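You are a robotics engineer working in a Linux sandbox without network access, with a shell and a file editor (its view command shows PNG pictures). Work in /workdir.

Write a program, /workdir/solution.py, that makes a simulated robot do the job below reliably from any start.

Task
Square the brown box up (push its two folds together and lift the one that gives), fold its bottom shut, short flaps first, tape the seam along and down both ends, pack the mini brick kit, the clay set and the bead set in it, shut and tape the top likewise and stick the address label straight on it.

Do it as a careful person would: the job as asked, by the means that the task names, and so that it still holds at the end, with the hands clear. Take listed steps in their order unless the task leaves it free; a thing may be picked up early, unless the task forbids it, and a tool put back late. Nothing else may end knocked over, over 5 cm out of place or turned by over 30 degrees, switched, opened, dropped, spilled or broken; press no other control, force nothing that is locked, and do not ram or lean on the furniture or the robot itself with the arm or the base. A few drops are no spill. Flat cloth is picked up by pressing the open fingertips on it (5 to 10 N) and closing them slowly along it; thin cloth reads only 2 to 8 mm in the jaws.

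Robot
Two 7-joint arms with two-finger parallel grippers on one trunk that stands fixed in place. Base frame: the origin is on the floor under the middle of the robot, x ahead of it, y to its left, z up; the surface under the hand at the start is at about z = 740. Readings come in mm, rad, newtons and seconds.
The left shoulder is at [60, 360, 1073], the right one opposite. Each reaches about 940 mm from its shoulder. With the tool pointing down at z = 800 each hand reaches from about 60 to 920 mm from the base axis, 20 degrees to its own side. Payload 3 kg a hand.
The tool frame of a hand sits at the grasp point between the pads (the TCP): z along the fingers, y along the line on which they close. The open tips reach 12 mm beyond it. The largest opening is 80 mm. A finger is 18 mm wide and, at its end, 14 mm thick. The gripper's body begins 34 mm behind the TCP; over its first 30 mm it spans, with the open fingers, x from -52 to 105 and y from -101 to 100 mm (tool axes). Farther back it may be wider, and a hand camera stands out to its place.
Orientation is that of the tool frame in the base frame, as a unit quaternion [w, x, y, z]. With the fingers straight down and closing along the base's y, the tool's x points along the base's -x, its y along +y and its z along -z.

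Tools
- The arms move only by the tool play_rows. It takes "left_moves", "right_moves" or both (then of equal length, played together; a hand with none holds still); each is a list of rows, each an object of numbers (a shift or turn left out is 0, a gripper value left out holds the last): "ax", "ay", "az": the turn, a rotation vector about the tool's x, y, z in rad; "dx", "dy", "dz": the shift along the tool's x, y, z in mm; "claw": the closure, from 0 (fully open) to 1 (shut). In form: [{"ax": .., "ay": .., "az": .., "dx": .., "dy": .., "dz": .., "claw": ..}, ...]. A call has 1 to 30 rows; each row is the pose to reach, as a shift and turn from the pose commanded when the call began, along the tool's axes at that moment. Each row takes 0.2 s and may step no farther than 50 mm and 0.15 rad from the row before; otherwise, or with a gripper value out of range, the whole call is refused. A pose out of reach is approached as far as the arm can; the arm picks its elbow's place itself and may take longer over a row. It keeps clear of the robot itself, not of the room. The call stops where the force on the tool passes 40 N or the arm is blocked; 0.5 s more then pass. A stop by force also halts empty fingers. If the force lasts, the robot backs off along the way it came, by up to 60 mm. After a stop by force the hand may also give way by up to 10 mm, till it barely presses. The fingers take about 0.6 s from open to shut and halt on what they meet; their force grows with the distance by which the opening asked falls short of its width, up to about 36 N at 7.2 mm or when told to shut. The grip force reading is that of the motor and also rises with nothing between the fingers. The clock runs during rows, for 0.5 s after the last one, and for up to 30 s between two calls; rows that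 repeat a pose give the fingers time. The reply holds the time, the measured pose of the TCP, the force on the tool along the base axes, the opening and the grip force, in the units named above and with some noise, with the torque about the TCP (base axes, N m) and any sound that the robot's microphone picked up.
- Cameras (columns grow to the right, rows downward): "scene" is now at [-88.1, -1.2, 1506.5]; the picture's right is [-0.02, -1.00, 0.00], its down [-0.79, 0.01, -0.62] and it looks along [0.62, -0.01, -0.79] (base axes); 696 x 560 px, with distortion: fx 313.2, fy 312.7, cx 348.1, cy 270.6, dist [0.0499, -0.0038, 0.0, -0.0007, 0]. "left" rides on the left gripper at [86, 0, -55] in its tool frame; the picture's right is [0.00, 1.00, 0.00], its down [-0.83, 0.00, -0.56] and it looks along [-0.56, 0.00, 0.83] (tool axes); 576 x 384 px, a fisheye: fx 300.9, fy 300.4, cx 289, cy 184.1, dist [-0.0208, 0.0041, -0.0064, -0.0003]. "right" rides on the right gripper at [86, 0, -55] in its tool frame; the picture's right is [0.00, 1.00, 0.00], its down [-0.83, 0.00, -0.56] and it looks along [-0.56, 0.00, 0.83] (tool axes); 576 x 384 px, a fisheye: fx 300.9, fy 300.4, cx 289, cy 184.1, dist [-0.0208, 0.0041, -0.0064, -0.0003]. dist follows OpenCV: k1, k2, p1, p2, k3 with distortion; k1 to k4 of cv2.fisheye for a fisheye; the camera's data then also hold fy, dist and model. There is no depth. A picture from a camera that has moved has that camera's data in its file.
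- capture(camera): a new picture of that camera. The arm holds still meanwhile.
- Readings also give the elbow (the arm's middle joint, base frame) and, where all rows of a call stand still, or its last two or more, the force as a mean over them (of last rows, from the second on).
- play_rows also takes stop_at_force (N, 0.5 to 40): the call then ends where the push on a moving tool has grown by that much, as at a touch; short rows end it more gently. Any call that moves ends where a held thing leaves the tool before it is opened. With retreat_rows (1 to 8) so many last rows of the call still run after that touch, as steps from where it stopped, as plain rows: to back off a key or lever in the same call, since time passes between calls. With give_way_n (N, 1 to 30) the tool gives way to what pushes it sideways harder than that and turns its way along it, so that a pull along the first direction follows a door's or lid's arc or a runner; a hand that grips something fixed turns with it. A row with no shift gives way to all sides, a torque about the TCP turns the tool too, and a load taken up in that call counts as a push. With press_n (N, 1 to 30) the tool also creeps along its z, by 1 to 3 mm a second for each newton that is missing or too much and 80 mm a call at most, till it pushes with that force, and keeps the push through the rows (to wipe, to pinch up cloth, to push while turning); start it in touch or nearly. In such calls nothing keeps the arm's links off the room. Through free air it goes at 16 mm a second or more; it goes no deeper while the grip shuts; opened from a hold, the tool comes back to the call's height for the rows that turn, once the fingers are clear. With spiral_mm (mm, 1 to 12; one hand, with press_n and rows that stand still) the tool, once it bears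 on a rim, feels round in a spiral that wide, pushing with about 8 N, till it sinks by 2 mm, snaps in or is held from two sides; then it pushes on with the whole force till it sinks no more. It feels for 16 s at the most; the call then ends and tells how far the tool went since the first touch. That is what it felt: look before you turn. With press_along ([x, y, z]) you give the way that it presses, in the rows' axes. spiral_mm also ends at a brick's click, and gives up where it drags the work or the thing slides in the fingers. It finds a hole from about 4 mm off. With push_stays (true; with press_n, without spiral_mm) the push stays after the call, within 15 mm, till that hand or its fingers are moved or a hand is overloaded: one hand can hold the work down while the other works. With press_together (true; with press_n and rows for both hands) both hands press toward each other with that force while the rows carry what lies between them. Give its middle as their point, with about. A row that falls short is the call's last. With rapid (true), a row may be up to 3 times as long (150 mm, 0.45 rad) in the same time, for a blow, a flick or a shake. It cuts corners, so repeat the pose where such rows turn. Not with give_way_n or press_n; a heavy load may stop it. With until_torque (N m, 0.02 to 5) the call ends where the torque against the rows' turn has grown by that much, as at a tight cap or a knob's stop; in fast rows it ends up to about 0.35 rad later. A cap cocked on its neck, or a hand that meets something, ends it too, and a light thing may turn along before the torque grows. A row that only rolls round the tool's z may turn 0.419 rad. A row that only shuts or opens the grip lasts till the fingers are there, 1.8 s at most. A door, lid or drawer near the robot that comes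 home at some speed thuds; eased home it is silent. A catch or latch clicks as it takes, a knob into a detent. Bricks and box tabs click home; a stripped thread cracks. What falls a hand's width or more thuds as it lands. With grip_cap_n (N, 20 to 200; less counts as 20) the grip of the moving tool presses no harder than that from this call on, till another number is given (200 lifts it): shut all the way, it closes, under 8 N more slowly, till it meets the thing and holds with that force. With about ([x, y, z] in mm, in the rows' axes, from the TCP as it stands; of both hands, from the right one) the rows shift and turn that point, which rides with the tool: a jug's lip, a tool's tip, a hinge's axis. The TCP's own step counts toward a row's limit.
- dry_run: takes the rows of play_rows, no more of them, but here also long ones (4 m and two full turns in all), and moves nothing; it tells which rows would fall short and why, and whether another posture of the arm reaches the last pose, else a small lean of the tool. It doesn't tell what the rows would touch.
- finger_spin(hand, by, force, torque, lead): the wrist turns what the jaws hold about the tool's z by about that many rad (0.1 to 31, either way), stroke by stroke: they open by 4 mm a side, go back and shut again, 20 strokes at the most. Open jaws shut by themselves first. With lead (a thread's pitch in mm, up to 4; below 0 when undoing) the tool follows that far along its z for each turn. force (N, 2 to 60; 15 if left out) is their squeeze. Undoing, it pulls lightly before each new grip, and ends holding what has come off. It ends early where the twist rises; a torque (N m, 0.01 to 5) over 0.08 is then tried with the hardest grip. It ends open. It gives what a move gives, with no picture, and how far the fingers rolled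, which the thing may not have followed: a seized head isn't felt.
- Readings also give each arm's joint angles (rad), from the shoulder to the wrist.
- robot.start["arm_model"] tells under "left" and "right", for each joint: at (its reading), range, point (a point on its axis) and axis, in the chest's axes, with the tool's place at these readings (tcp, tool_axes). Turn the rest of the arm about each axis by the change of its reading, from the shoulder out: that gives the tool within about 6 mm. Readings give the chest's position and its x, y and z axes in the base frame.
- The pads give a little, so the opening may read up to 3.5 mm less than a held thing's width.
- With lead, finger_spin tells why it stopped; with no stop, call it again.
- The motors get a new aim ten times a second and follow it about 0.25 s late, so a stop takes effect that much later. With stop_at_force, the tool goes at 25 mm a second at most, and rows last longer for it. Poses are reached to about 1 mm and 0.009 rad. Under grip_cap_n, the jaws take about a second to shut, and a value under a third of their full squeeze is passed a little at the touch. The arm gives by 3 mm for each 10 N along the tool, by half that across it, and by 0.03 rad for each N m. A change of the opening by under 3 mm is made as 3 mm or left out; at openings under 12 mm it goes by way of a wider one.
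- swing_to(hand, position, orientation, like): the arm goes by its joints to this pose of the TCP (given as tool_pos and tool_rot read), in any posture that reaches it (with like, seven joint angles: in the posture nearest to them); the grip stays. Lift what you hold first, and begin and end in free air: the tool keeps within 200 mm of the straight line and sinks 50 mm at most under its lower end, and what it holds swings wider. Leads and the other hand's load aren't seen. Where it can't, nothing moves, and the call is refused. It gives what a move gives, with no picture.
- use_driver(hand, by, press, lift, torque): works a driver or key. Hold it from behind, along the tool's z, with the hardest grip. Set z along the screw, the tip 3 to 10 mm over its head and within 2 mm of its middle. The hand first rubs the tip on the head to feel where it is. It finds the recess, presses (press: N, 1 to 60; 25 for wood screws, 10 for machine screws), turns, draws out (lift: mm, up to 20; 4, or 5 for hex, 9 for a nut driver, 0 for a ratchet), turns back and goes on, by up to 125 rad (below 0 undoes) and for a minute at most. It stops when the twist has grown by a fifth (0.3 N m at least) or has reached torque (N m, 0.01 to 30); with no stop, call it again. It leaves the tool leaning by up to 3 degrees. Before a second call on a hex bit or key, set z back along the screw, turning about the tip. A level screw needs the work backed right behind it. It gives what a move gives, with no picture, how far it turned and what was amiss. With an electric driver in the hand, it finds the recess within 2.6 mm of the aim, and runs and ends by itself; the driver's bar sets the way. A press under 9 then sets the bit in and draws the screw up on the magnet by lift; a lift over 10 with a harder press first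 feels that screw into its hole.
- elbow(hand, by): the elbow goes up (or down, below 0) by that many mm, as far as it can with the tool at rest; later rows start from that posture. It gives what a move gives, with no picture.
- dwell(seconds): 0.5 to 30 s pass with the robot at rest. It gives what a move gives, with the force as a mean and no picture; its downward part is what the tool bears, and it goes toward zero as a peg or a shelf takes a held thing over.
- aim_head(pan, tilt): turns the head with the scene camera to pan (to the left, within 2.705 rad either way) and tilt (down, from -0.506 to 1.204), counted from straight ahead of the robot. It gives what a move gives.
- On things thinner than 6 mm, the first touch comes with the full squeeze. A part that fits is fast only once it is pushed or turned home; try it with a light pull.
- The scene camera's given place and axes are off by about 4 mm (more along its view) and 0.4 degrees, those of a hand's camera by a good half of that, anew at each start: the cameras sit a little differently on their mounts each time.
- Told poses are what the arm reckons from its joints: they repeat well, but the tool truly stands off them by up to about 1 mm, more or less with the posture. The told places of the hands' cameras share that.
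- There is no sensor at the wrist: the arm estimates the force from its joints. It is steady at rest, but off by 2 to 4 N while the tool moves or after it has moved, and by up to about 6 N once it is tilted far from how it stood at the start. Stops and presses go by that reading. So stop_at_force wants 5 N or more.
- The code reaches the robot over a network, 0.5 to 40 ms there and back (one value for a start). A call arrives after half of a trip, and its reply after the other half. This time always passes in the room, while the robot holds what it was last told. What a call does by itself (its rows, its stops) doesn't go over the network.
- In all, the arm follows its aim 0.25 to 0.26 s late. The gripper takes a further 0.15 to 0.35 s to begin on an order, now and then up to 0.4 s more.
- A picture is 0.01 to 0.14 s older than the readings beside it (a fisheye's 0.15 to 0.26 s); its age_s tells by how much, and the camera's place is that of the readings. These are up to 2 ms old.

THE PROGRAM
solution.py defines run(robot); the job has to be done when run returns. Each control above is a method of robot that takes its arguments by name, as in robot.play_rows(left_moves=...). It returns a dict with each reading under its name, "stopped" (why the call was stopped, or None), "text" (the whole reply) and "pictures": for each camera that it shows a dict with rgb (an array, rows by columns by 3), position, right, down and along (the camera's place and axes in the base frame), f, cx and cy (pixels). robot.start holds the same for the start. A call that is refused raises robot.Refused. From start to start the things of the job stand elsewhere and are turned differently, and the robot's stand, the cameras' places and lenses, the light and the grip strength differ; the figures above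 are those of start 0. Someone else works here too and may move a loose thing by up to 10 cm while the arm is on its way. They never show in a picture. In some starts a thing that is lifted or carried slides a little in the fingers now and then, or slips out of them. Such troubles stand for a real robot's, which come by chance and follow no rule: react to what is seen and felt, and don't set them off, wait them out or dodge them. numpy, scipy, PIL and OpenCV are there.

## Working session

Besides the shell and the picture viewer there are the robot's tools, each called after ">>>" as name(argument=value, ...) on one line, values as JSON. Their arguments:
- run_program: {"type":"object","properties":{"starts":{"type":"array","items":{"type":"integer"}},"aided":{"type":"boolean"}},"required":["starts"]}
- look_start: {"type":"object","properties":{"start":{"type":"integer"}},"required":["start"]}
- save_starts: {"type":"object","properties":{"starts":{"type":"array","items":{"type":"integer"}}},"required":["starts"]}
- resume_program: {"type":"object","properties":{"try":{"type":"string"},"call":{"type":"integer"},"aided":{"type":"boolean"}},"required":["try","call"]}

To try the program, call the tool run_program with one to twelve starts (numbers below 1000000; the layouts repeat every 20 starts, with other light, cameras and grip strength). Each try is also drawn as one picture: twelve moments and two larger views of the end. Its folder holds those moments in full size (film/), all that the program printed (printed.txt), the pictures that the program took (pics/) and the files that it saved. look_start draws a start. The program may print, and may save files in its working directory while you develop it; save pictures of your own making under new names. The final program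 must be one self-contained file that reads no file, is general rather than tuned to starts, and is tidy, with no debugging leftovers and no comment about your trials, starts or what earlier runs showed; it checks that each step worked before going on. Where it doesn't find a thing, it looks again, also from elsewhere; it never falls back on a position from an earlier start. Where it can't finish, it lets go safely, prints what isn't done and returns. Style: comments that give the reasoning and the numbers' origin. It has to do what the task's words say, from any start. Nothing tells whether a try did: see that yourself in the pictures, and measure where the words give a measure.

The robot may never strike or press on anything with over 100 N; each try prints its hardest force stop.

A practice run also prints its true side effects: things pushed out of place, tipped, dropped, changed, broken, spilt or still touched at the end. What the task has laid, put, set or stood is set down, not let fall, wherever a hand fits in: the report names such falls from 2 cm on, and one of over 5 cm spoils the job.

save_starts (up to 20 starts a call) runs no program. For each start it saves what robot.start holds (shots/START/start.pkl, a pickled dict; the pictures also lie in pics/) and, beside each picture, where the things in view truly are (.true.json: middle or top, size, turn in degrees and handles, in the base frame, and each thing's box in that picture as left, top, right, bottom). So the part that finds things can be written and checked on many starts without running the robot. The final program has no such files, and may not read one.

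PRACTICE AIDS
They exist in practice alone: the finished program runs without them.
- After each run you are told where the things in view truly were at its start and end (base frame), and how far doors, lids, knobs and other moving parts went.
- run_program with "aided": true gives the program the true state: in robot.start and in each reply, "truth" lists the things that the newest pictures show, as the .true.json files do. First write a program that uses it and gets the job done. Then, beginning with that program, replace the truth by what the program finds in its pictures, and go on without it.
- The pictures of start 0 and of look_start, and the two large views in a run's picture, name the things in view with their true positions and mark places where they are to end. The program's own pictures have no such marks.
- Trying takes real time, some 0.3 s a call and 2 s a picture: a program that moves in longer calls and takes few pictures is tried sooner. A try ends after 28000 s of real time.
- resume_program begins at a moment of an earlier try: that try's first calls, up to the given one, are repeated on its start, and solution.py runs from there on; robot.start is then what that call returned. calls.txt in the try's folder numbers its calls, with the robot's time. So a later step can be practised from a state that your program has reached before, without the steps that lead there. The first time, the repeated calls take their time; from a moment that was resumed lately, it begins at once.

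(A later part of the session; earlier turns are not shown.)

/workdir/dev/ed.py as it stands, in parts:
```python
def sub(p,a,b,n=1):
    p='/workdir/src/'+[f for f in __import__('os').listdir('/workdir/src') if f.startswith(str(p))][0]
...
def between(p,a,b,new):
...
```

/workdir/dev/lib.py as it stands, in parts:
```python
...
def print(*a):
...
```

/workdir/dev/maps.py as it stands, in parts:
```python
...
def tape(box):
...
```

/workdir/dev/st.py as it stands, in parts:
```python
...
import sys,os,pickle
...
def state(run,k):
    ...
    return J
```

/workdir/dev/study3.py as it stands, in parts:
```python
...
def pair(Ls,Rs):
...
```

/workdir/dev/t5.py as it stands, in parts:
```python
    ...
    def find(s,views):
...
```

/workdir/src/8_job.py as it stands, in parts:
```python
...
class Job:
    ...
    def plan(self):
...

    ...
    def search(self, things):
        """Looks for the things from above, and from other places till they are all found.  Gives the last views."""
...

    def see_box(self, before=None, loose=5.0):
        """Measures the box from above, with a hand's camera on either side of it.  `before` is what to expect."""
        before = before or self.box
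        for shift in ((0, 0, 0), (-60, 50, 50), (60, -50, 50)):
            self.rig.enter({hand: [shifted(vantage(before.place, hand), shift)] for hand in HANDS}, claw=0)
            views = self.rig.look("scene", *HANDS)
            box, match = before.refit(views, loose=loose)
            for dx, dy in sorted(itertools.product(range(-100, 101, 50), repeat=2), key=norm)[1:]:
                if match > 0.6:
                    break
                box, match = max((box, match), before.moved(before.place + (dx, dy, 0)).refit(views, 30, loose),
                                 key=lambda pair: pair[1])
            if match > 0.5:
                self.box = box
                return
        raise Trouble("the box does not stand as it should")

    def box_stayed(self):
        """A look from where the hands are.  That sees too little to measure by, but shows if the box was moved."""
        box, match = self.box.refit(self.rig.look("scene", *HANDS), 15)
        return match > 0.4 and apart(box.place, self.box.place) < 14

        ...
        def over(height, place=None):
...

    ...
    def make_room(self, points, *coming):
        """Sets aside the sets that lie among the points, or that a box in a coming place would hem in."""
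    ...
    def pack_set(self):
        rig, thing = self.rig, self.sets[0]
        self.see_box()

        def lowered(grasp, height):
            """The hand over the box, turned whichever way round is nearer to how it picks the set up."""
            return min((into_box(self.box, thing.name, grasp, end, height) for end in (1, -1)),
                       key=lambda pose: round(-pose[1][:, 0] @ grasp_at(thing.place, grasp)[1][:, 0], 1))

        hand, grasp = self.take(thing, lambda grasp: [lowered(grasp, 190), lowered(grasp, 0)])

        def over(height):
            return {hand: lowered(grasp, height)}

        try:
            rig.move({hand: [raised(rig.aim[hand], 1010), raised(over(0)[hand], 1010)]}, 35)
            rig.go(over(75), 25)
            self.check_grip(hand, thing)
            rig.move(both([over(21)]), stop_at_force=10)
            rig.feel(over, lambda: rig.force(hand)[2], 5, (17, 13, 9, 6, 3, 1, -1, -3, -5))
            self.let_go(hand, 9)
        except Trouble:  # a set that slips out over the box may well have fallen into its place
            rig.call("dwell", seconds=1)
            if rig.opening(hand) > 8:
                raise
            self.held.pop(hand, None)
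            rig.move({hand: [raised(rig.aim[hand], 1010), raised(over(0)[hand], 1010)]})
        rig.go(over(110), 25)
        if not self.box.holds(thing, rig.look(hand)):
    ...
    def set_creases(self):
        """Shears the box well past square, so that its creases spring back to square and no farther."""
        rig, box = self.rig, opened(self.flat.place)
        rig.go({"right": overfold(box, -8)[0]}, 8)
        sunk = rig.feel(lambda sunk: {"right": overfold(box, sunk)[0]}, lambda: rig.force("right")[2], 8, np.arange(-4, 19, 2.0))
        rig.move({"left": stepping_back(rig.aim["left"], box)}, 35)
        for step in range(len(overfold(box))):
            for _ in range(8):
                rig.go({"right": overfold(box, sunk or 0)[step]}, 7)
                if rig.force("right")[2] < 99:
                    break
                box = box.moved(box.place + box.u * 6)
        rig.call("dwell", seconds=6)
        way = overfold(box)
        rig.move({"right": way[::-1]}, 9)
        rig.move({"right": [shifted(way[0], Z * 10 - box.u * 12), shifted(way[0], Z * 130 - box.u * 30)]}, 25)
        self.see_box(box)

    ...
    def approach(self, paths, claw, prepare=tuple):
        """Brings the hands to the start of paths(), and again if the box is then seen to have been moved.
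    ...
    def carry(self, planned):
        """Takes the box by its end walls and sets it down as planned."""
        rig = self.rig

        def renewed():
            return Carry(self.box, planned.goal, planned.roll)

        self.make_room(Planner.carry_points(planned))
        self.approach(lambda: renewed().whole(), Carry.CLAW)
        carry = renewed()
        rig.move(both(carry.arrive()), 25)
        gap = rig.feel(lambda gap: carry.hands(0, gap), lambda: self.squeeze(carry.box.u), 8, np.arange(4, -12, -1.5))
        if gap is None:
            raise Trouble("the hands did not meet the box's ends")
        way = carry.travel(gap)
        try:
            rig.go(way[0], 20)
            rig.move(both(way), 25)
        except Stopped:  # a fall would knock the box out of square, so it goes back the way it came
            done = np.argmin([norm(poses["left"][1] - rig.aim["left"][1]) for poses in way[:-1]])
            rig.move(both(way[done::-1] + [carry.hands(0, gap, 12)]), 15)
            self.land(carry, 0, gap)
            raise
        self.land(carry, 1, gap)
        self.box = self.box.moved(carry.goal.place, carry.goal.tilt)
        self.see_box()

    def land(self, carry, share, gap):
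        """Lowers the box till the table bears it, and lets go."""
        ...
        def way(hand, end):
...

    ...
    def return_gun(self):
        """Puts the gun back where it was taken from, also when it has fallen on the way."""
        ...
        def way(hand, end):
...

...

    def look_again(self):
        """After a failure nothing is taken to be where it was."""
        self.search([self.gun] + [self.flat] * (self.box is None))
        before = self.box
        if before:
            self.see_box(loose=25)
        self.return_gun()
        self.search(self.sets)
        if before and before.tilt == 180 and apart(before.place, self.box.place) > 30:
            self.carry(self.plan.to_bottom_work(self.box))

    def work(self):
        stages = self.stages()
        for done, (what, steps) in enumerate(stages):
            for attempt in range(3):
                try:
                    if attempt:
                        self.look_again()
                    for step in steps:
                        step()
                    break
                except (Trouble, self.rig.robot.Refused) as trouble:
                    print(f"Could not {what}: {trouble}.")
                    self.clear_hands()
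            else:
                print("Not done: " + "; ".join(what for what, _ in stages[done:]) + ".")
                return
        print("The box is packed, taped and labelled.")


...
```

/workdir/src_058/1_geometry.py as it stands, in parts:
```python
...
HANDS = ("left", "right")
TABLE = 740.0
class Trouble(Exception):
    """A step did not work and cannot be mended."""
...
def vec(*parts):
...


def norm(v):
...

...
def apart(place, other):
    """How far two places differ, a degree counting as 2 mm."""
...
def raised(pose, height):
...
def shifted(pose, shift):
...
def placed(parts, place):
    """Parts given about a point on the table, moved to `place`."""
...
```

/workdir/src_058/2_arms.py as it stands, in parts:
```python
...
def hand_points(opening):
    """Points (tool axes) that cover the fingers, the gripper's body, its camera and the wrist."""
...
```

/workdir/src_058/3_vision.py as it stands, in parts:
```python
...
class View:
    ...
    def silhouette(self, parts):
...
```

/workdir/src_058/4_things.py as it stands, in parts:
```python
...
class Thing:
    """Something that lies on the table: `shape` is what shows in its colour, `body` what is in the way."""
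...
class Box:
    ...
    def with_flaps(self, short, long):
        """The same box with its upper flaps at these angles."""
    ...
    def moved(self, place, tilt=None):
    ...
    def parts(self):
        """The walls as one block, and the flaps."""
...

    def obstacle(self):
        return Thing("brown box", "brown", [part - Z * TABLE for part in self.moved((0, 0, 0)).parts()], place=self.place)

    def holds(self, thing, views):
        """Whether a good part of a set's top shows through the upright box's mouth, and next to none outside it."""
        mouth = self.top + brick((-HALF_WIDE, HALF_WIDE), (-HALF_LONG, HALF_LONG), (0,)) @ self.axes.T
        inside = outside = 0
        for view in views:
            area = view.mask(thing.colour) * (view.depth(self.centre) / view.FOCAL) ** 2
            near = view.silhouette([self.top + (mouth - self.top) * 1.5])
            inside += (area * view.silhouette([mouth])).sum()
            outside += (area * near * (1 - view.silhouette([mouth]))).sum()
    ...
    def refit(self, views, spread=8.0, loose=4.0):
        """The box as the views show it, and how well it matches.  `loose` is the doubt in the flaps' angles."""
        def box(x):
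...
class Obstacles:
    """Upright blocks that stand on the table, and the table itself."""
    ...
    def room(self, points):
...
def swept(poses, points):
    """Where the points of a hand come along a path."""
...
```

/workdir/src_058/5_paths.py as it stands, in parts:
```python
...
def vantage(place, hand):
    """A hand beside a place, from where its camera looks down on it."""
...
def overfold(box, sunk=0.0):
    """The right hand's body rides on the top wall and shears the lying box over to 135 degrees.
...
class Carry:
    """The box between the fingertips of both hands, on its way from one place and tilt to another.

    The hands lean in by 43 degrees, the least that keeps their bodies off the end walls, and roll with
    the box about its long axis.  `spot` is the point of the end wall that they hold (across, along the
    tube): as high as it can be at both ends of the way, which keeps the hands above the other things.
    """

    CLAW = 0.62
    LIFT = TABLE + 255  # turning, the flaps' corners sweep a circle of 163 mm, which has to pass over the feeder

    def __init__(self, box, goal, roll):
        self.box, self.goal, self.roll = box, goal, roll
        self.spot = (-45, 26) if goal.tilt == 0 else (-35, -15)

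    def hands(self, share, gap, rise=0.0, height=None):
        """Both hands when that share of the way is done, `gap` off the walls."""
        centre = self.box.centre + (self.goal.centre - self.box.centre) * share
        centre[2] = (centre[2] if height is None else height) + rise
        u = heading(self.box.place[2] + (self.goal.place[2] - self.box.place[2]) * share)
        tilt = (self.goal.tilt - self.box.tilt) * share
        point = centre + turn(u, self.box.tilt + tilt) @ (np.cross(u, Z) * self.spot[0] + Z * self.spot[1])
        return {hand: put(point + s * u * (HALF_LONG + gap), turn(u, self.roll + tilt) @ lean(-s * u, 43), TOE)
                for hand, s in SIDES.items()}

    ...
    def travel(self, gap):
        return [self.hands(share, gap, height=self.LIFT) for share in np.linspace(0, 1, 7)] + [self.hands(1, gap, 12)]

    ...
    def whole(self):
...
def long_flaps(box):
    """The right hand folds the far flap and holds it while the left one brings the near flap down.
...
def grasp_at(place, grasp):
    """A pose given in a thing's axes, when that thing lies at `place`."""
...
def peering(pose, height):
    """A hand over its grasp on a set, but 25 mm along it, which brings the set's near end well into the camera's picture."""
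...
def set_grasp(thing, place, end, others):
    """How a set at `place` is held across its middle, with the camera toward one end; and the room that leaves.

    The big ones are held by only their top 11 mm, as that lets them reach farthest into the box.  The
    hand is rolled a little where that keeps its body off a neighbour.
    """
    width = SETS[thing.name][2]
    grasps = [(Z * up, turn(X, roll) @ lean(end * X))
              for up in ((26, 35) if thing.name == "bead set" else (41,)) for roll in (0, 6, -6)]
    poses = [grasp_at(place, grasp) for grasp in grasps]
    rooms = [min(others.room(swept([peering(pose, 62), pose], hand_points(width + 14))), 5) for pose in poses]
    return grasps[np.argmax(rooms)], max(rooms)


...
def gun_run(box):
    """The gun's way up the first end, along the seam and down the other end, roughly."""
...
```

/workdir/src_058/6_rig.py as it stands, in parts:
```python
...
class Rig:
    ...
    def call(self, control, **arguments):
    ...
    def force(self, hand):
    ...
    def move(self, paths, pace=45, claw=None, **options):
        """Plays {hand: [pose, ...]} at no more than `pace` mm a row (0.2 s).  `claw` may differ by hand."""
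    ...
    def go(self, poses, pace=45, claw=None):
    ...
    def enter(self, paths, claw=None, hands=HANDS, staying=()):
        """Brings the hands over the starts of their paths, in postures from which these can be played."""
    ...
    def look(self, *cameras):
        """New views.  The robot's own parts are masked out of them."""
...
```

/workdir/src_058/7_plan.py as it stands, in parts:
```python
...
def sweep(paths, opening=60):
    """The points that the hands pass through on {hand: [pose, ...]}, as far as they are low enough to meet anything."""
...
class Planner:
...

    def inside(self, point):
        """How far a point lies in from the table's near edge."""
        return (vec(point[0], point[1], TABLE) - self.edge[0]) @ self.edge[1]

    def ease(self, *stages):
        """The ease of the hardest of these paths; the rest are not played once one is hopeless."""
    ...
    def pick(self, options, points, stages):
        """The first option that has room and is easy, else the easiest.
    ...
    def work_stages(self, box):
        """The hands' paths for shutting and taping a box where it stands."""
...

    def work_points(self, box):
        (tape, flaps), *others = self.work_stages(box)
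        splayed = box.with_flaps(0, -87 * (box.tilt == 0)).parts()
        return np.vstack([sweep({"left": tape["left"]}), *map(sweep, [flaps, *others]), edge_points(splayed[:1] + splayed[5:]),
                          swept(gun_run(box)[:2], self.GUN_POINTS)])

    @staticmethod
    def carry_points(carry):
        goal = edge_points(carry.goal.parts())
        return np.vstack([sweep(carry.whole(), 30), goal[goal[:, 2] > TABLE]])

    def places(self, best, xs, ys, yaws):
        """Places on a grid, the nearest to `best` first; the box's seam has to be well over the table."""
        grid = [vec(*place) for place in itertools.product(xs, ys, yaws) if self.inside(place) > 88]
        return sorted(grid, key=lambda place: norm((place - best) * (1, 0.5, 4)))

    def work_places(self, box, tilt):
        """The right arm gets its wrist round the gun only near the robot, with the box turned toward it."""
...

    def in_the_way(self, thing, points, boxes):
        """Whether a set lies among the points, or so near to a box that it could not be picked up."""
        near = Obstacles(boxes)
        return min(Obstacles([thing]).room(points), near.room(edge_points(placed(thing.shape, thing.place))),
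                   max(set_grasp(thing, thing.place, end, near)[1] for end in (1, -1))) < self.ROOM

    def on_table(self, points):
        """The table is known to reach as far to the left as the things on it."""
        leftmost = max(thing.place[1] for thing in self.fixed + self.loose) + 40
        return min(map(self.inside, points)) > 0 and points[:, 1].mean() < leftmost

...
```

```bash
cd /workdir; cat > /tmp/s72.py <<'E'
exec(open('/workdir/dev/st.py').read())
import glob
for run in sorted(glob.glob('/workdir/runs/058_start*')):
    run=run.split('/')[-1]
    for k in (6,21):
        try: J=state(run,k)
        except KeyError: continue
        t=time.time()
        print(run,k,J.box.place.round(1),[round(float(J.plan.ease(s)),2) for s in J.plan.work_stages(J.box)], round(Obstacles(J.fixed).room(J.plan.work_points(J.box)),1), round(time.time()-t,1))
E
cd dev; OMP_NUM_THREADS=1 python /tmp/s72.py; cat dbg.py; cat replay.py
```

```text
058_start60 6 [ 439.1 -181.1   67.6] [0.15, 0.24] 84.6 0.3
058_start60 21 [ 428.5 -150.9   67.5] [0.16, 0.14, 0.5] 37.5 0.5
058_start69 6 [ 429.  -180.    67.5] [0.1, 0.21] 109.7 0.3
058_start69 21 [ 408.5 -151.4   68.4] [0.08, 0.09, 0.5] 63.8 0.5
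058_start70 6 [ 429.  -152.5   67.6] [0.18, 0.21] 157.2 0.3
058_start70 21 [ 429.3 -150.1   67.7] [0.16, 0.15, 0.49] 99.5 0.5
058_start71 6 [ 437.7 -181.7   66.6] [0.14, 0.23] 132.2 0.3
058_start71 21 [ 426.1 -149.7   69. ] [0.16, 0.15, 0.48] 84.5 0.5
058_start72 6 [ 436.3 -183.7   66.3] [0.13, 0.22] 84.8 0.3
058_start72 21 [ 413.3 -153.7   74.7] [-0.15, 0.16, 0.42] 79.4 0.5
058_start73 6 [ 436.1 -181.3   68. ] [0.14, 0.23] 107.4 0.3
058_start73 21 [ 423.5 -145.1   70.9] [0.08, 0.16, 0.46] 84.2 0.5
058_start75 6 [ 439.7 -178.6   67.9] [0.15, 0.24] 102.1 0.3
058_start75 21 [ 428.2 -148.2   68.6] [0.16, 0.15, 0.49] 42.6 0.5
058_start76 6 [ 442.7 -179.9   68. ] [0.16, 0.25] 137.8 0.3
058_start77 6 [ 434.2 -182.3   67.5] [0.12, 0.22] 158.5 0.3
058_start77 21 [ 421.9 -150.1   68.5] [0.16, 0.13, 0.5] 89.7 0.5
058_start78 6 [ 451.8 -211.7   67.6] [0.1, 0.26] 17.1 0.3
058_start79 6 [ 439.7 -179.9   67.2] [0.16, 0.24] 170.1 0.3
058_start79 21 [ 429.2 -145.4   68.3] [0.16, 0.15, 0.49] 104.1 0.5
src=open('/workdir/dev/t5.py').read().rsplit("if __name__",1)[0]
exec(src)
e0=Rig.enter
def enter(s,paths,claw=None,hands=HANDS,staying=()):
    try: return e0(s,paths,claw,hands,staying)
    except Trouble:
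        paths=paths[0] if isinstance(paths,list) else paths; above={h for h in hands if h in paths}
        print('enter fail',{h:[p[0].round() for p in v][:6] for h,v in paths.items()},{h:(s.aim[h][0].round(),s.joints(h).round(1)) for h in HANDS})
        print([round(float(c[0]),2) for c in s.choices(paths,above,staying)[:5]],{h:[round(float(c[0]),2) for c in s.choices({h:paths[h]})[:1]] for h in paths})
        raise
Rig.enter=enter
if os.environ.get('E'):
    c0=Rig.choices
    def choices(s,paths,entering=(),staying=()):
        r=c0(s,paths,entering,staying); st=stack()
        if any(w in ' '.join(st) for w in os.environ['E'].split(',')) and (entering or staying): print('   ',st,list(entering),list(staying),round(r[0][0],2),r[0][1])
        return r
    Rig.choices=choices
    p0=Planner.pick
    def pick(s,o,p,st):
        r=p0(s,o,p,st); print('   pick',stack(),[round(s.ease(x),2) for x in st(r)]); return r
    Planner.pick=pick
for n in eval(sys.argv[1]): mockrun(n)
"""Mock robot set to a checkpoint: J, M = at('025_start7', 6)"""
exec(open('/workdir/dev/mock.py').read())
H=open('/workdir/dev/harness.py').read(); exec(H[H.index('def freeze'):])
def at(run,k):
    s=pickle.loads(pickle.load(open(f'/workdir/runs/{run}/marks.pkl','rb'))[k]); M=Mock(int(run.split('start')[1]))
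    M.start=dict(s['last'],arm_model=s['arm_model']); M.arms={h:Arm(M.start,h) for h in HANDS}; M.q={h:np.array([s['last'][h+'_joint angles']]) for h in HANDS}; M.cmd=dict(s['aim'])
    J=Job(M); J.__dict__.update(thaw(s['job'])); J.rig.aim,J.rig.first=dict(s['aim']),s['first']; J.see_box=lambda *a,**k:0
    return J,M
def gap(M):
    (cl,rl),(cr,rr)=(M.arms[h].balls(M.q[h]) for h in HANDS); d=cdist(cl[0],cr[0])-rl[:,None]-rr; i,j=np.unravel_index(d.argmin(),d.shape); return round(d.min()),int(i),int(j),cl[0][i].round(),cr[0][j].round()
```

```bash
cd /workdir; cat dev/t5.py | head -120; grep -n "edge_points" src/*.py | cut -c1-160
```

```text
exec(open('/workdir/dev/t3.py').read().split("if __name__")[0])
import traceback
def mockrun(n):
    L,th=world(n); M=Mock(n); J=Job(M); rig=J.rig
    real={'brown box':L['brown box'],'brick kit':th['mini brick kit'].place,'clay set':th['clay set'].place,'bead set':th['bead set'].place,'tape gun':th['red tape gun'].place,'address label':th['address label'].place,'leaflet':th['box leaflet'].place}
    def find(s,views):
        if s.place is None: s.place=np.array(real[s.name],float)
        return True
    Box.refit=lambda s,*a,**k:(s,1); Thing.find=find; rig.look=lambda *c:[None]*len(c); J.edge=(vec(L['edge'][0],0,TABLE),X); Box.holds=lambda *a:True; Label.find=find; Label.gone=lambda *a:True; J.check_label=lambda:0
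    globals()['table_edge']=lambda v:J.edge
    def feel(poses,push,goal,depths):
        d=depths[len(depths)//3]; rig.go(poses(d)); M.t+=.7*len(depths)//3; return d
    rig.feel=feel; J.hold_down=lambda h,p,f,first=0:rig.go({h:p(0)}) or 0
    def push(f): rig.sounds+='rip snap'; return 7
    J.roller_push=push
    f0=J.fetch_gun
    def fetch_gun():
        nonlocal o
        b=J.box; tube=Thing('b',None,[brick((-HALF_LONG,HALF_LONG),(-HALF_WIDE,HALF_WIDE),(0,b.top[2]-TABLE))]); tube.place=b.place
        gp=(np.vstack([edge_points([GUN_BODY[0],GUN_BODY[2]],15),GUN_BODY[1]])-GUN_GRASP[0])@GUN_GRASP[1]
        way=gun_way(b,J.gun.place); pts=swept(way,np.vstack([gp,hand_points(64)]))
        L=near_flap(b,90); lh=L[0]+hand_points(80)@L[1].T
        o+=' gun'
        sw=M.swings; f0(); o+='s'*(M.swings-sw)
    J.fetch_gun=fetch_gun
    for nm in ('start_tape','return_gun'):
        def w(f0=getattr(J,nm),nm=nm):
            nonlocal o
            sw=M.swings; f0(); o+=(' '+nm[:3]+'S')*(M.swings-sw)
        w.__name__=nm; setattr(J,nm,w)
    g0=rig.grip
    def grip(h,c,*a):
        g0(h,c,*a)
        if c==1: f=sys._getframe(1); M.w[h]=f.f_locals.get('width',22); rig.reply=M.reply()
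    rig.grip=grip
    o=f'{n:2d}'; t0=time.time(); s0=J.slide; a0=J.take
    def slide(g): nonlocal o; o+=f' slide{(g-J.flat.place).round()}'; s0(g)
    def take(t,w):
        nonlocal o; r=a0(t,w); room=Obstacles([x for x in J.sets+J.fixed if x is not t]).room(swept([grasp_at(t.place,r[1])],hand_points(SETS[t.name][2]+14))); o+=f" {t.name[:2]}{r[0][0].upper()}"+(f'(room {room:.0f})' if room<5 else ''); return r
    d0=J.drag
    def drag(t,g,*a): nonlocal o; o+=f' drag{(g-t.place).round()}'; d0(t,g,*a)
    p0=M.play_rows; wr=[99]
    def play(**k):
        r=p0(**k)
        if J.box and 'carry' not in ' '.join(f.name for f in traceback.extract_stack()):
            B=Obstacles([J.box_thing]); wr[0]=min(wr[0],*[B.room(M.arms[h].balls(M.q[h])[0][0,FOREARM])-63 for h in HANDS])
        return r
    M.play_rows=play
    J.slide=slide; J.take=take; J.drag=drag
    for k,(_,st) in enumerate([(w,st) for w,sts in J.stages() for st in sts]):
        M.gap=999; M.room=9; sw=M.swings; wr[0]=99
        try: st()
        except Trouble as e: o+=f' FAIL {k} {st.__name__}: {e} {[(f.name,f.lineno) for f in traceback.extract_tb(e.__traceback__)][1:]} {M.q}'; break
        if wr[0]<8: o+=f' WRIST{k}={wr[0]:.0f}'
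        if M.gap<30: o+=f' gap{k}={M.gap:.0f}'+(f' {M.where}\n' if os.environ.get('V') else '')
        if M.room<.06: o+=f' lim{k}={M.room:.2f}'+(f' {M.lim}\n' if os.environ.get('V') else '')
        if st.__name__ in('turn_bottom_up','bring_near','lay_down'): o+=f' {J.box.place.astype(int)}'
    print(o,f'| sim {M.t:.0f}s swings {M.swings} cpu {time.time()-t0:.0f}',flush=True)
if __name__=='__main__':
    for n in eval(sys.argv[1]): mockrun(n)
src/4_things.py:255:def edge_points(parts, spacing=30):
src/7_plan.py:72:        return np.vstack([edge_points(placed([FLAT], place + (goal - place) * share)) for share in (0.3, 0.6, 1)])
src/7_plan.py:76:        return np.vstack([sweep(squaring(place), 48), edge_points(placed([FLAT], place)), sweep(first_hold(place), 30)])
src/7_plan.py:95:        return np.vstack([sweep({"left": tape["left"]}), *map(sweep, [flaps, *others]), edge_points(splayed[:1] + splayed[5:]),
src/7_plan.py:100:        goal = edge_points(carry.goal.parts())
src/7_plan.py:151:        return min(Obstacles([thing]).room(points), near.room(edge_points(placed(thing.shape, thing.place))),
src/7_plan.py:164:            block = edge_points(placed(thing.shape, spare.place), 15)
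src/7_plan.py:190:            return edge_points(placed(thing.shape, place), 15)
src/8_job.py:403:        self.make_room(edge_points(goal.parts()), goal)
```

```bash
cd /workdir; sed -i 's/edge_points/filling/g' src/*.py dev/t5.py; PYTHONPATH=dev python - <<'E'
from ed import *
between(4,'def filling(',None,'''def filling(parts, spacing=30):
    """Points that fill blocks with eight corners."""
    points = []
    for part in parts:
        edges = part[[4, 2, 1]] - part[0]
        shares = np.meshgrid(*(np.linspace(0, 1, 2 + int(norm(edge) / spacing)) for edge in edges))
        points.append(part[0] + np.reshape(shares, (3, -1)).T @ edges)
    return np.vstack(points)
''')
sub(4,'''    def obstacle(self):
        return Thing("brown box", "brown", [part - Z * TABLE for part in self.moved((0, 0, 0)).parts()], place=self.place)
''','''    def obstacle(self):
        """Solid up to its highest flap, or a hand might be planned astride a thin board."""
        walls, *flaps = [part - Z * TABLE for part in self.moved((0, 0, 0)).parts()]
        lid = walls * (1, 1, 0) + Z * np.vstack(flaps)[:, 2].max()
        return Thing("brown box", "brown", [lid, *flaps], place=self.place)

    def room(self):
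        """Points that fill it, 7 % farther out, as it is set down up to 8 mm off the plan."""
        points = filling(self.parts())
        return (points + (points - self.centre) * (0.07, 0.07, 0))[points[:, 2] > TABLE]
''')
sub(5,'''    poses = [grasp_at(place, grasp) for grasp in grasps]
    rooms = [min(others.room(swept([peering(pose, 62), pose], hand_points(width + 14))), 5) for pose in poses]
''','''    poses = [grasp_at(place, grasp) for grasp in grasps]
    headroom = others.room(filling(placed(thing.shape, place), 15) * (1, 1, 0) + Z * (TABLE + 85))  # a flap may overhang it
    rooms = [min(others.room(swept([peering(pose, 62), pose], hand_points(width + 14))), headroom, 5) for pose in poses]
''')
sub(5,'''    CLAW = 0.62
    LIFT = TABLE + 255  # turning, the flaps' corners sweep a circle of 163 mm, which has to pass over the feeder

    def __init__(self, box, goal, roll):
        self.box, self.goal, self.roll = box, goal, roll
        self.spot = (-45, 26) if goal.tilt == 0 else (-35, -15)
''','''    CLAW = 0.62

    def __init__(self, box, goal, roll):
        self.box, self.goal, self.roll = box, goal, roll
        self.spot = (-45, 26) if goal.tilt == 0 else (-35, -15)
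        self.lift = TABLE + 255  # turning, the flaps' corners sweep a circle of 163 mm, which has to pass over the feeder
        if box.tilt == goal.tilt == 0:  # packed, it is held over its load and hardly lifted
            self.spot, self.lift = (0, 36), box.centre[2] + 12
''')
sub(5,'height=self.LIFT','height=self.lift')
sub(7,'''        """How far a point lies in from the table's near edge."""
        return (vec(point[0], point[1], TABLE) - self.edge[0]) @ self.edge[1]''','''        """How far points lie in from the table's near edge."""
        return (points - self.edge[0])[..., :2] @ self.edge[1][:2]''')
sub(7,'def inside(self, point):','def inside(self, points):')
sub(7,'min(map(self.inside, points)) > 0','self.inside(points).min() > 0')
between(7,'    def work_points(self, box):','    def places(','''    def work_points(self, box):
        """What the hands, the gun and the box pass through meanwhile; the top's long flaps are bent out and right down."""
        (tape, flaps), *others = self.work_stages(box)
        shapes = [box.with_flaps(0, angle).room() for angle in ((-87, -112, -140) if box.tilt == 0 else (0,))]
        return np.vstack([sweep({"left": tape["left"]}), *map(sweep, [flaps, *others]), *shapes,
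                          swept(gun_run(box)[:2], self.GUN_POINTS)])

    @staticmethod
    def carry_points(carry):
        return np.vstack([sweep(carry.whole(), 30), carry.goal.room()])

''')
sub(7,'''    def in_the_way(self''','''    def back_to_work(self, box):
        """The carry for a box that has been pushed off its work place."""
        carries = (Carry(box, box.moved(place), roll) for place in self.work_places(box, box.tilt) for roll in (0, 20, -20))
        return self.pick(carries, lambda carry: np.vstack([self.carry_points(carry), self.work_points(carry.goal)]),
                         lambda carry: [carry.whole(), *self.work_stages(carry.goal)])

    def in_the_way(self''')
sub(8,'self.make_room(filling(goal.parts()), goal)','self.make_room(goal.room(), goal)')
between(8,'        for step in range(len(overfold(box))):','        rig.call("dwell", seconds=6)','''        slid = np.zeros(3)
        for pose in overfold(box, sunk or 0):
            rig.go({"right": shifted(pose, slid)}, 7)
            while rig.force("right")[2] > 17 and norm(slid) < 60:  # a box that slides instead of shearing stays too high
                slid += box.u * 6
                rig.go({"right": shifted(pose, slid)}, 7)
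        box = box.moved(box.place + slid)
''')
between(8,'    def see_box(','    def box_stayed','''    def see_box(self, *expected, loose=5.0):
        """Measures the box from above, with a hand's camera on either side of it.  It is like one of the `expected`.

        The true box matches by 0.7 or more, unless the light is poor; then the best of three looks has to do.
        """
        expected, best = expected or [self.box], (None, 0.5)
        offsets = sorted(itertools.product(range(-100, 101, 50), range(-100, 101, 50), [0]), key=norm)
        for shift in ((0, 0, 0), (-60, 50, 50), (60, -50, 50)):
            self.rig.enter({hand: [shifted(vantage(expected[0].place, hand), shift)] for hand in HANDS}, claw=0)
            views = self.rig.look("scene", *HANDS)
            for offset in offsets:
                fits = [box.moved(box.place + offset).refit(views, 30 if any(offset) else 8, loose) for box in expected]
                best = max(best, *fits, key=lambda pair: pair[1])
                if best[1] > 0.68:
                    break
            if best[1] > 0.68:
                break
        if best[0] is None:
            raise Trouble("the box does not stand as it should")
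        self.box = best[0]
        self.follow_sets(views)

    def follow_sets(self, views):
        """Notes where sets lie now that have been moved meanwhile, as far as they show beside the box."""
        for view in views:
            view.valid &= view.silhouette(self.box.parts()) == 0
        for thing in self.sets:
            before = thing.place
            if thing.find(views) and not 14 < norm((thing.place - before)[:2]) < 130:
                thing.place = before

''')
sub(8,'''            self.land(carry, 0, gap)
            raise
        self.land(carry, 1, gap)
        self.box = self.box.moved(carry.goal.place, carry.goal.tilt)
        self.see_box()
''','''            self.land(carry, 0, gap)
            self.see_box(self.box, arrived)  # unless the stop loosened the hold, and it stayed behind
            raise
        self.land(carry, 1, gap)
        self.box = arrived
        self.see_box()
''')
sub(8,'        way = carry.travel(gap)\n','        way, arrived = carry.travel(gap), self.box.moved(carry.goal.place, carry.goal.tilt)\n')
sub(8,'''            rig.move({hand: [raised(rig.aim[hand], 1010), raised(over(0)[hand], 1010)]}, 35)
            rig.go(over(75), 25)
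''','''            rig.move({hand: [raised(rig.aim[hand], 1010), raised(over(0)[hand], 1010)]}, 35)
            seen, match = self.box.refit(rig.look("scene", hand), 15)
            if match > 0.55 and apart(seen.place, self.box.place) > 12:  # it was brushed while the set was fetched
                self.box = seen
            rig.go(over(75), 25)
''')
sub(8,'''        self.see_box()
        self.approach(lambda: long_flaps(self.box)''','''        self.see_box()
        if not self.plan.can_shut(self.box):
            self.carry(self.plan.back_to_work(self.box))
        self.approach(lambda: long_flaps(self.box)''')
sub(7,'''    def back_to_work(self, box):''','''    def can_shut(self, box):
        """Whether the box can be shut and taped where it stands; the arms allow only some 5 degrees either way."""
        return self.ease(self.work_stages(box)[0]) > -0.03 and Obstacles(self.fixed).room(self.work_points(box)) > -12

    def back_to_work(self, box):''')
between(8,'    def look_again(self):','    def work(self):','''    def look_again(self):
        """After a failure nothing is taken to be where it was."""
        self.search([self.gun] + [self.flat] * (self.box is None))
        if self.box:
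            self.see_box(loose=25)
        self.return_gun()
        self.search(self.sets)

''')
E
grep -n "def inside" -A3 src/7_plan.py; bash dev/all.sh
```

```text
18:    def inside(self, points):
19-        """How far points lie in from the table's near edge."""
20-        return (points - self.edge[0])[..., :2] @ self.edge[1][:2]
21-
Traceback (most recent call last):
 File "/workdir/dev/dbg.py", line 23, in <module>
 for n in eval(sys.argv[1]): mockrun(n)
 ~~~~~~~^^^
 File "<string>", line 52, in mockrun
 File "/workdir/src/8_job.py", line 346, in set_creases
 self.see_box(box)
 ~~~~~~~~~~~~^^^^^
 File "/workdir/src/8_job.py", line 88, in see_box
 self.follow_sets(views)
 ~~~~~~~~~~~~~~~~^^^^^^^
 File "/workdir/src/8_job.py", line 93, in follow_sets
 view.valid &= view.silhouette(self.box.parts()) == 0
 ^^^^^^^^^^
AttributeError: 'NoneType' object has no attribute 'valid'
Traceback (most recent call last):
 File "/workdir/dev/dbg.py", line 23, in <module>
 for n in eval(sys.argv[1]): mockrun(n)
 ~~~~~~~^^^
 File "<string>", line 52, in mockrun
 File "/workdir/src/8_job.py", line 346, in set_creases
 self.see_box(box)
 ~~~~~~~~~~~~^^^^^
 File "/workdir/src/8_job.py", line 88, in see_box
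 self.follow_sets(views)
 ~~~~~~~~~~~~~~~~^^^^^^^
 File "/workdir/src/8_job.py", line 93, in follow_sets
 view.valid &= view.silhouette(self.box.parts()) == 0
 ^^^^^^^^^^
AttributeError: 'NoneType' object has no attribute 'valid'
```

```bash
cd /workdir && cat dev/t5.py && cat dev/all.sh && wc -l src/*
```

```text
exec(open('/workdir/dev/t3.py').read().split("if __name__")[0])
import traceback
def mockrun(n):
    L,th=world(n); M=Mock(n); J=Job(M); rig=J.rig
    real={'brown box':L['brown box'],'brick kit':th['mini brick kit'].place,'clay set':th['clay set'].place,'bead set':th['bead set'].place,'tape gun':th['red tape gun'].place,'address label':th['address label'].place,'leaflet':th['box leaflet'].place}
    def find(s,views):
        if s.place is None: s.place=np.array(real[s.name],float)
        return True
    Box.refit=lambda s,*a,**k:(s,1); Thing.find=find; rig.look=lambda *c:[None]*len(c); J.edge=(vec(L['edge'][0],0,TABLE),X); Box.holds=lambda *a:True; Label.find=find; Label.gone=lambda *a:True; J.check_label=lambda:0
    globals()['table_edge']=lambda v:J.edge
    def feel(poses,push,goal,depths):
        d=depths[len(depths)//3]; rig.go(poses(d)); M.t+=.7*len(depths)//3; return d
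    rig.feel=feel; J.hold_down=lambda h,p,f,first=0:rig.go({h:p(0)}) or 0
    def push(f): rig.sounds+='rip snap'; return 7
    J.roller_push=push
    f0=J.fetch_gun
    def fetch_gun():
        nonlocal o
        b=J.box; tube=Thing('b',None,[brick((-HALF_LONG,HALF_LONG),(-HALF_WIDE,HALF_WIDE),(0,b.top[2]-TABLE))]); tube.place=b.place
        gp=(np.vstack([filling([GUN_BODY[0],GUN_BODY[2]],15),GUN_BODY[1]])-GUN_GRASP[0])@GUN_GRASP[1]
        way=gun_way(b,J.gun.place); pts=swept(way,np.vstack([gp,hand_points(64)]))
        L=near_flap(b,90); lh=L[0]+hand_points(80)@L[1].T
        o+=' gun'
        sw=M.swings; f0(); o+='s'*(M.swings-sw)
    J.fetch_gun=fetch_gun
    for nm in ('start_tape','return_gun'):
        def w(f0=getattr(J,nm),nm=nm):
            nonlocal o
            sw=M.swings; f0(); o+=(' '+nm[:3]+'S')*(M.swings-sw)
        w.__name__=nm; setattr(J,nm,w)
    g0=rig.grip
    def grip(h,c,*a):
        g0(h,c,*a)
        if c==1: f=sys._getframe(1); M.w[h]=f.f_locals.get('width',22); rig.reply=M.reply()
    rig.grip=grip
    o=f'{n:2d}'; t0=time.time(); s0=J.slide; a0=J.take
    def slide(g): nonlocal o; o+=f' slide{(g-J.flat.place).round()}'; s0(g)
    def take(t,w):
        nonlocal o; r=a0(t,w); room=Obstacles([x for x in J.sets+J.fixed if x is not t]).room(swept([grasp_at(t.place,r[1])],hand_points(SETS[t.name][2]+14))); o+=f" {t.name[:2]}{r[0][0].upper()}"+(f'(room {room:.0f})' if room<5 else ''); return r
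    d0=J.drag
    def drag(t,g,*a): nonlocal o; o+=f' drag{(g-t.place).round()}'; d0(t,g,*a)
    p0=M.play_rows; wr=[99]
    def play(**k):
        r=p0(**k)
        if J.box and 'carry' not in ' '.join(f.name for f in traceback.extract_stack()):
            B=Obstacles([J.box_thing]); wr[0]=min(wr[0],*[B.room(M.arms[h].balls(M.q[h])[0][0,FOREARM])-63 for h in HANDS])
        return r
    M.play_rows=play
    J.slide=slide; J.take=take; J.drag=drag
    for k,(_,st) in enumerate([(w,st) for w,sts in J.stages() for st in sts]):
        M.gap=999; M.room=9; sw=M.swings; wr[0]=99
        try: st()
        except Trouble as e: o+=f' FAIL {k} {st.__name__}: {e} {[(f.name,f.lineno) for f in traceback.extract_tb(e.__traceback__)][1:]} {M.q}'; break
        if wr[0]<8: o+=f' WRIST{k}={wr[0]:.0f}'
        if M.gap<30: o+=f' gap{k}={M.gap:.0f}'+(f' {M.where}\n' if os.environ.get('V') else '')
        if M.room<.06: o+=f' lim{k}={M.room:.2f}'+(f' {M.lim}\n' if os.environ.get('V') else '')
        if st.__name__ in('turn_bottom_up','bring_near','lay_down'): o+=f' {J.box.place.astype(int)}'
    print(o,f'| sim {M.t:.0f}s swings {M.swings} cpu {time.time()-t0:.0f}',flush=True)
if __name__=='__main__':
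    for n in eval(sys.argv[1]): mockrun(n)
cd /workdir/dev; (OMP_NUM_THREADS=1 python dbg.py "range(0,20,2)" > /tmp/a.txt 2>&1 &  OMP_NUM_THREADS=1 python dbg.py "range(1,20,2)" > /tmp/b.txt 2>&1; wait); cat /tmp/a.txt /tmp/b.txt | sed 's/  */ /g; s/\[ /[/g' | cut -c1-330
   123 src/1_geometry.py
   135 src/2_arms.py
   176 src/3_vision.py
   270 src/4_things.py
   389 src/5_paths.py
   260 src/6_rig.py
   222 src/7_plan.py
   793 src/8_job.py
  2368 total
```

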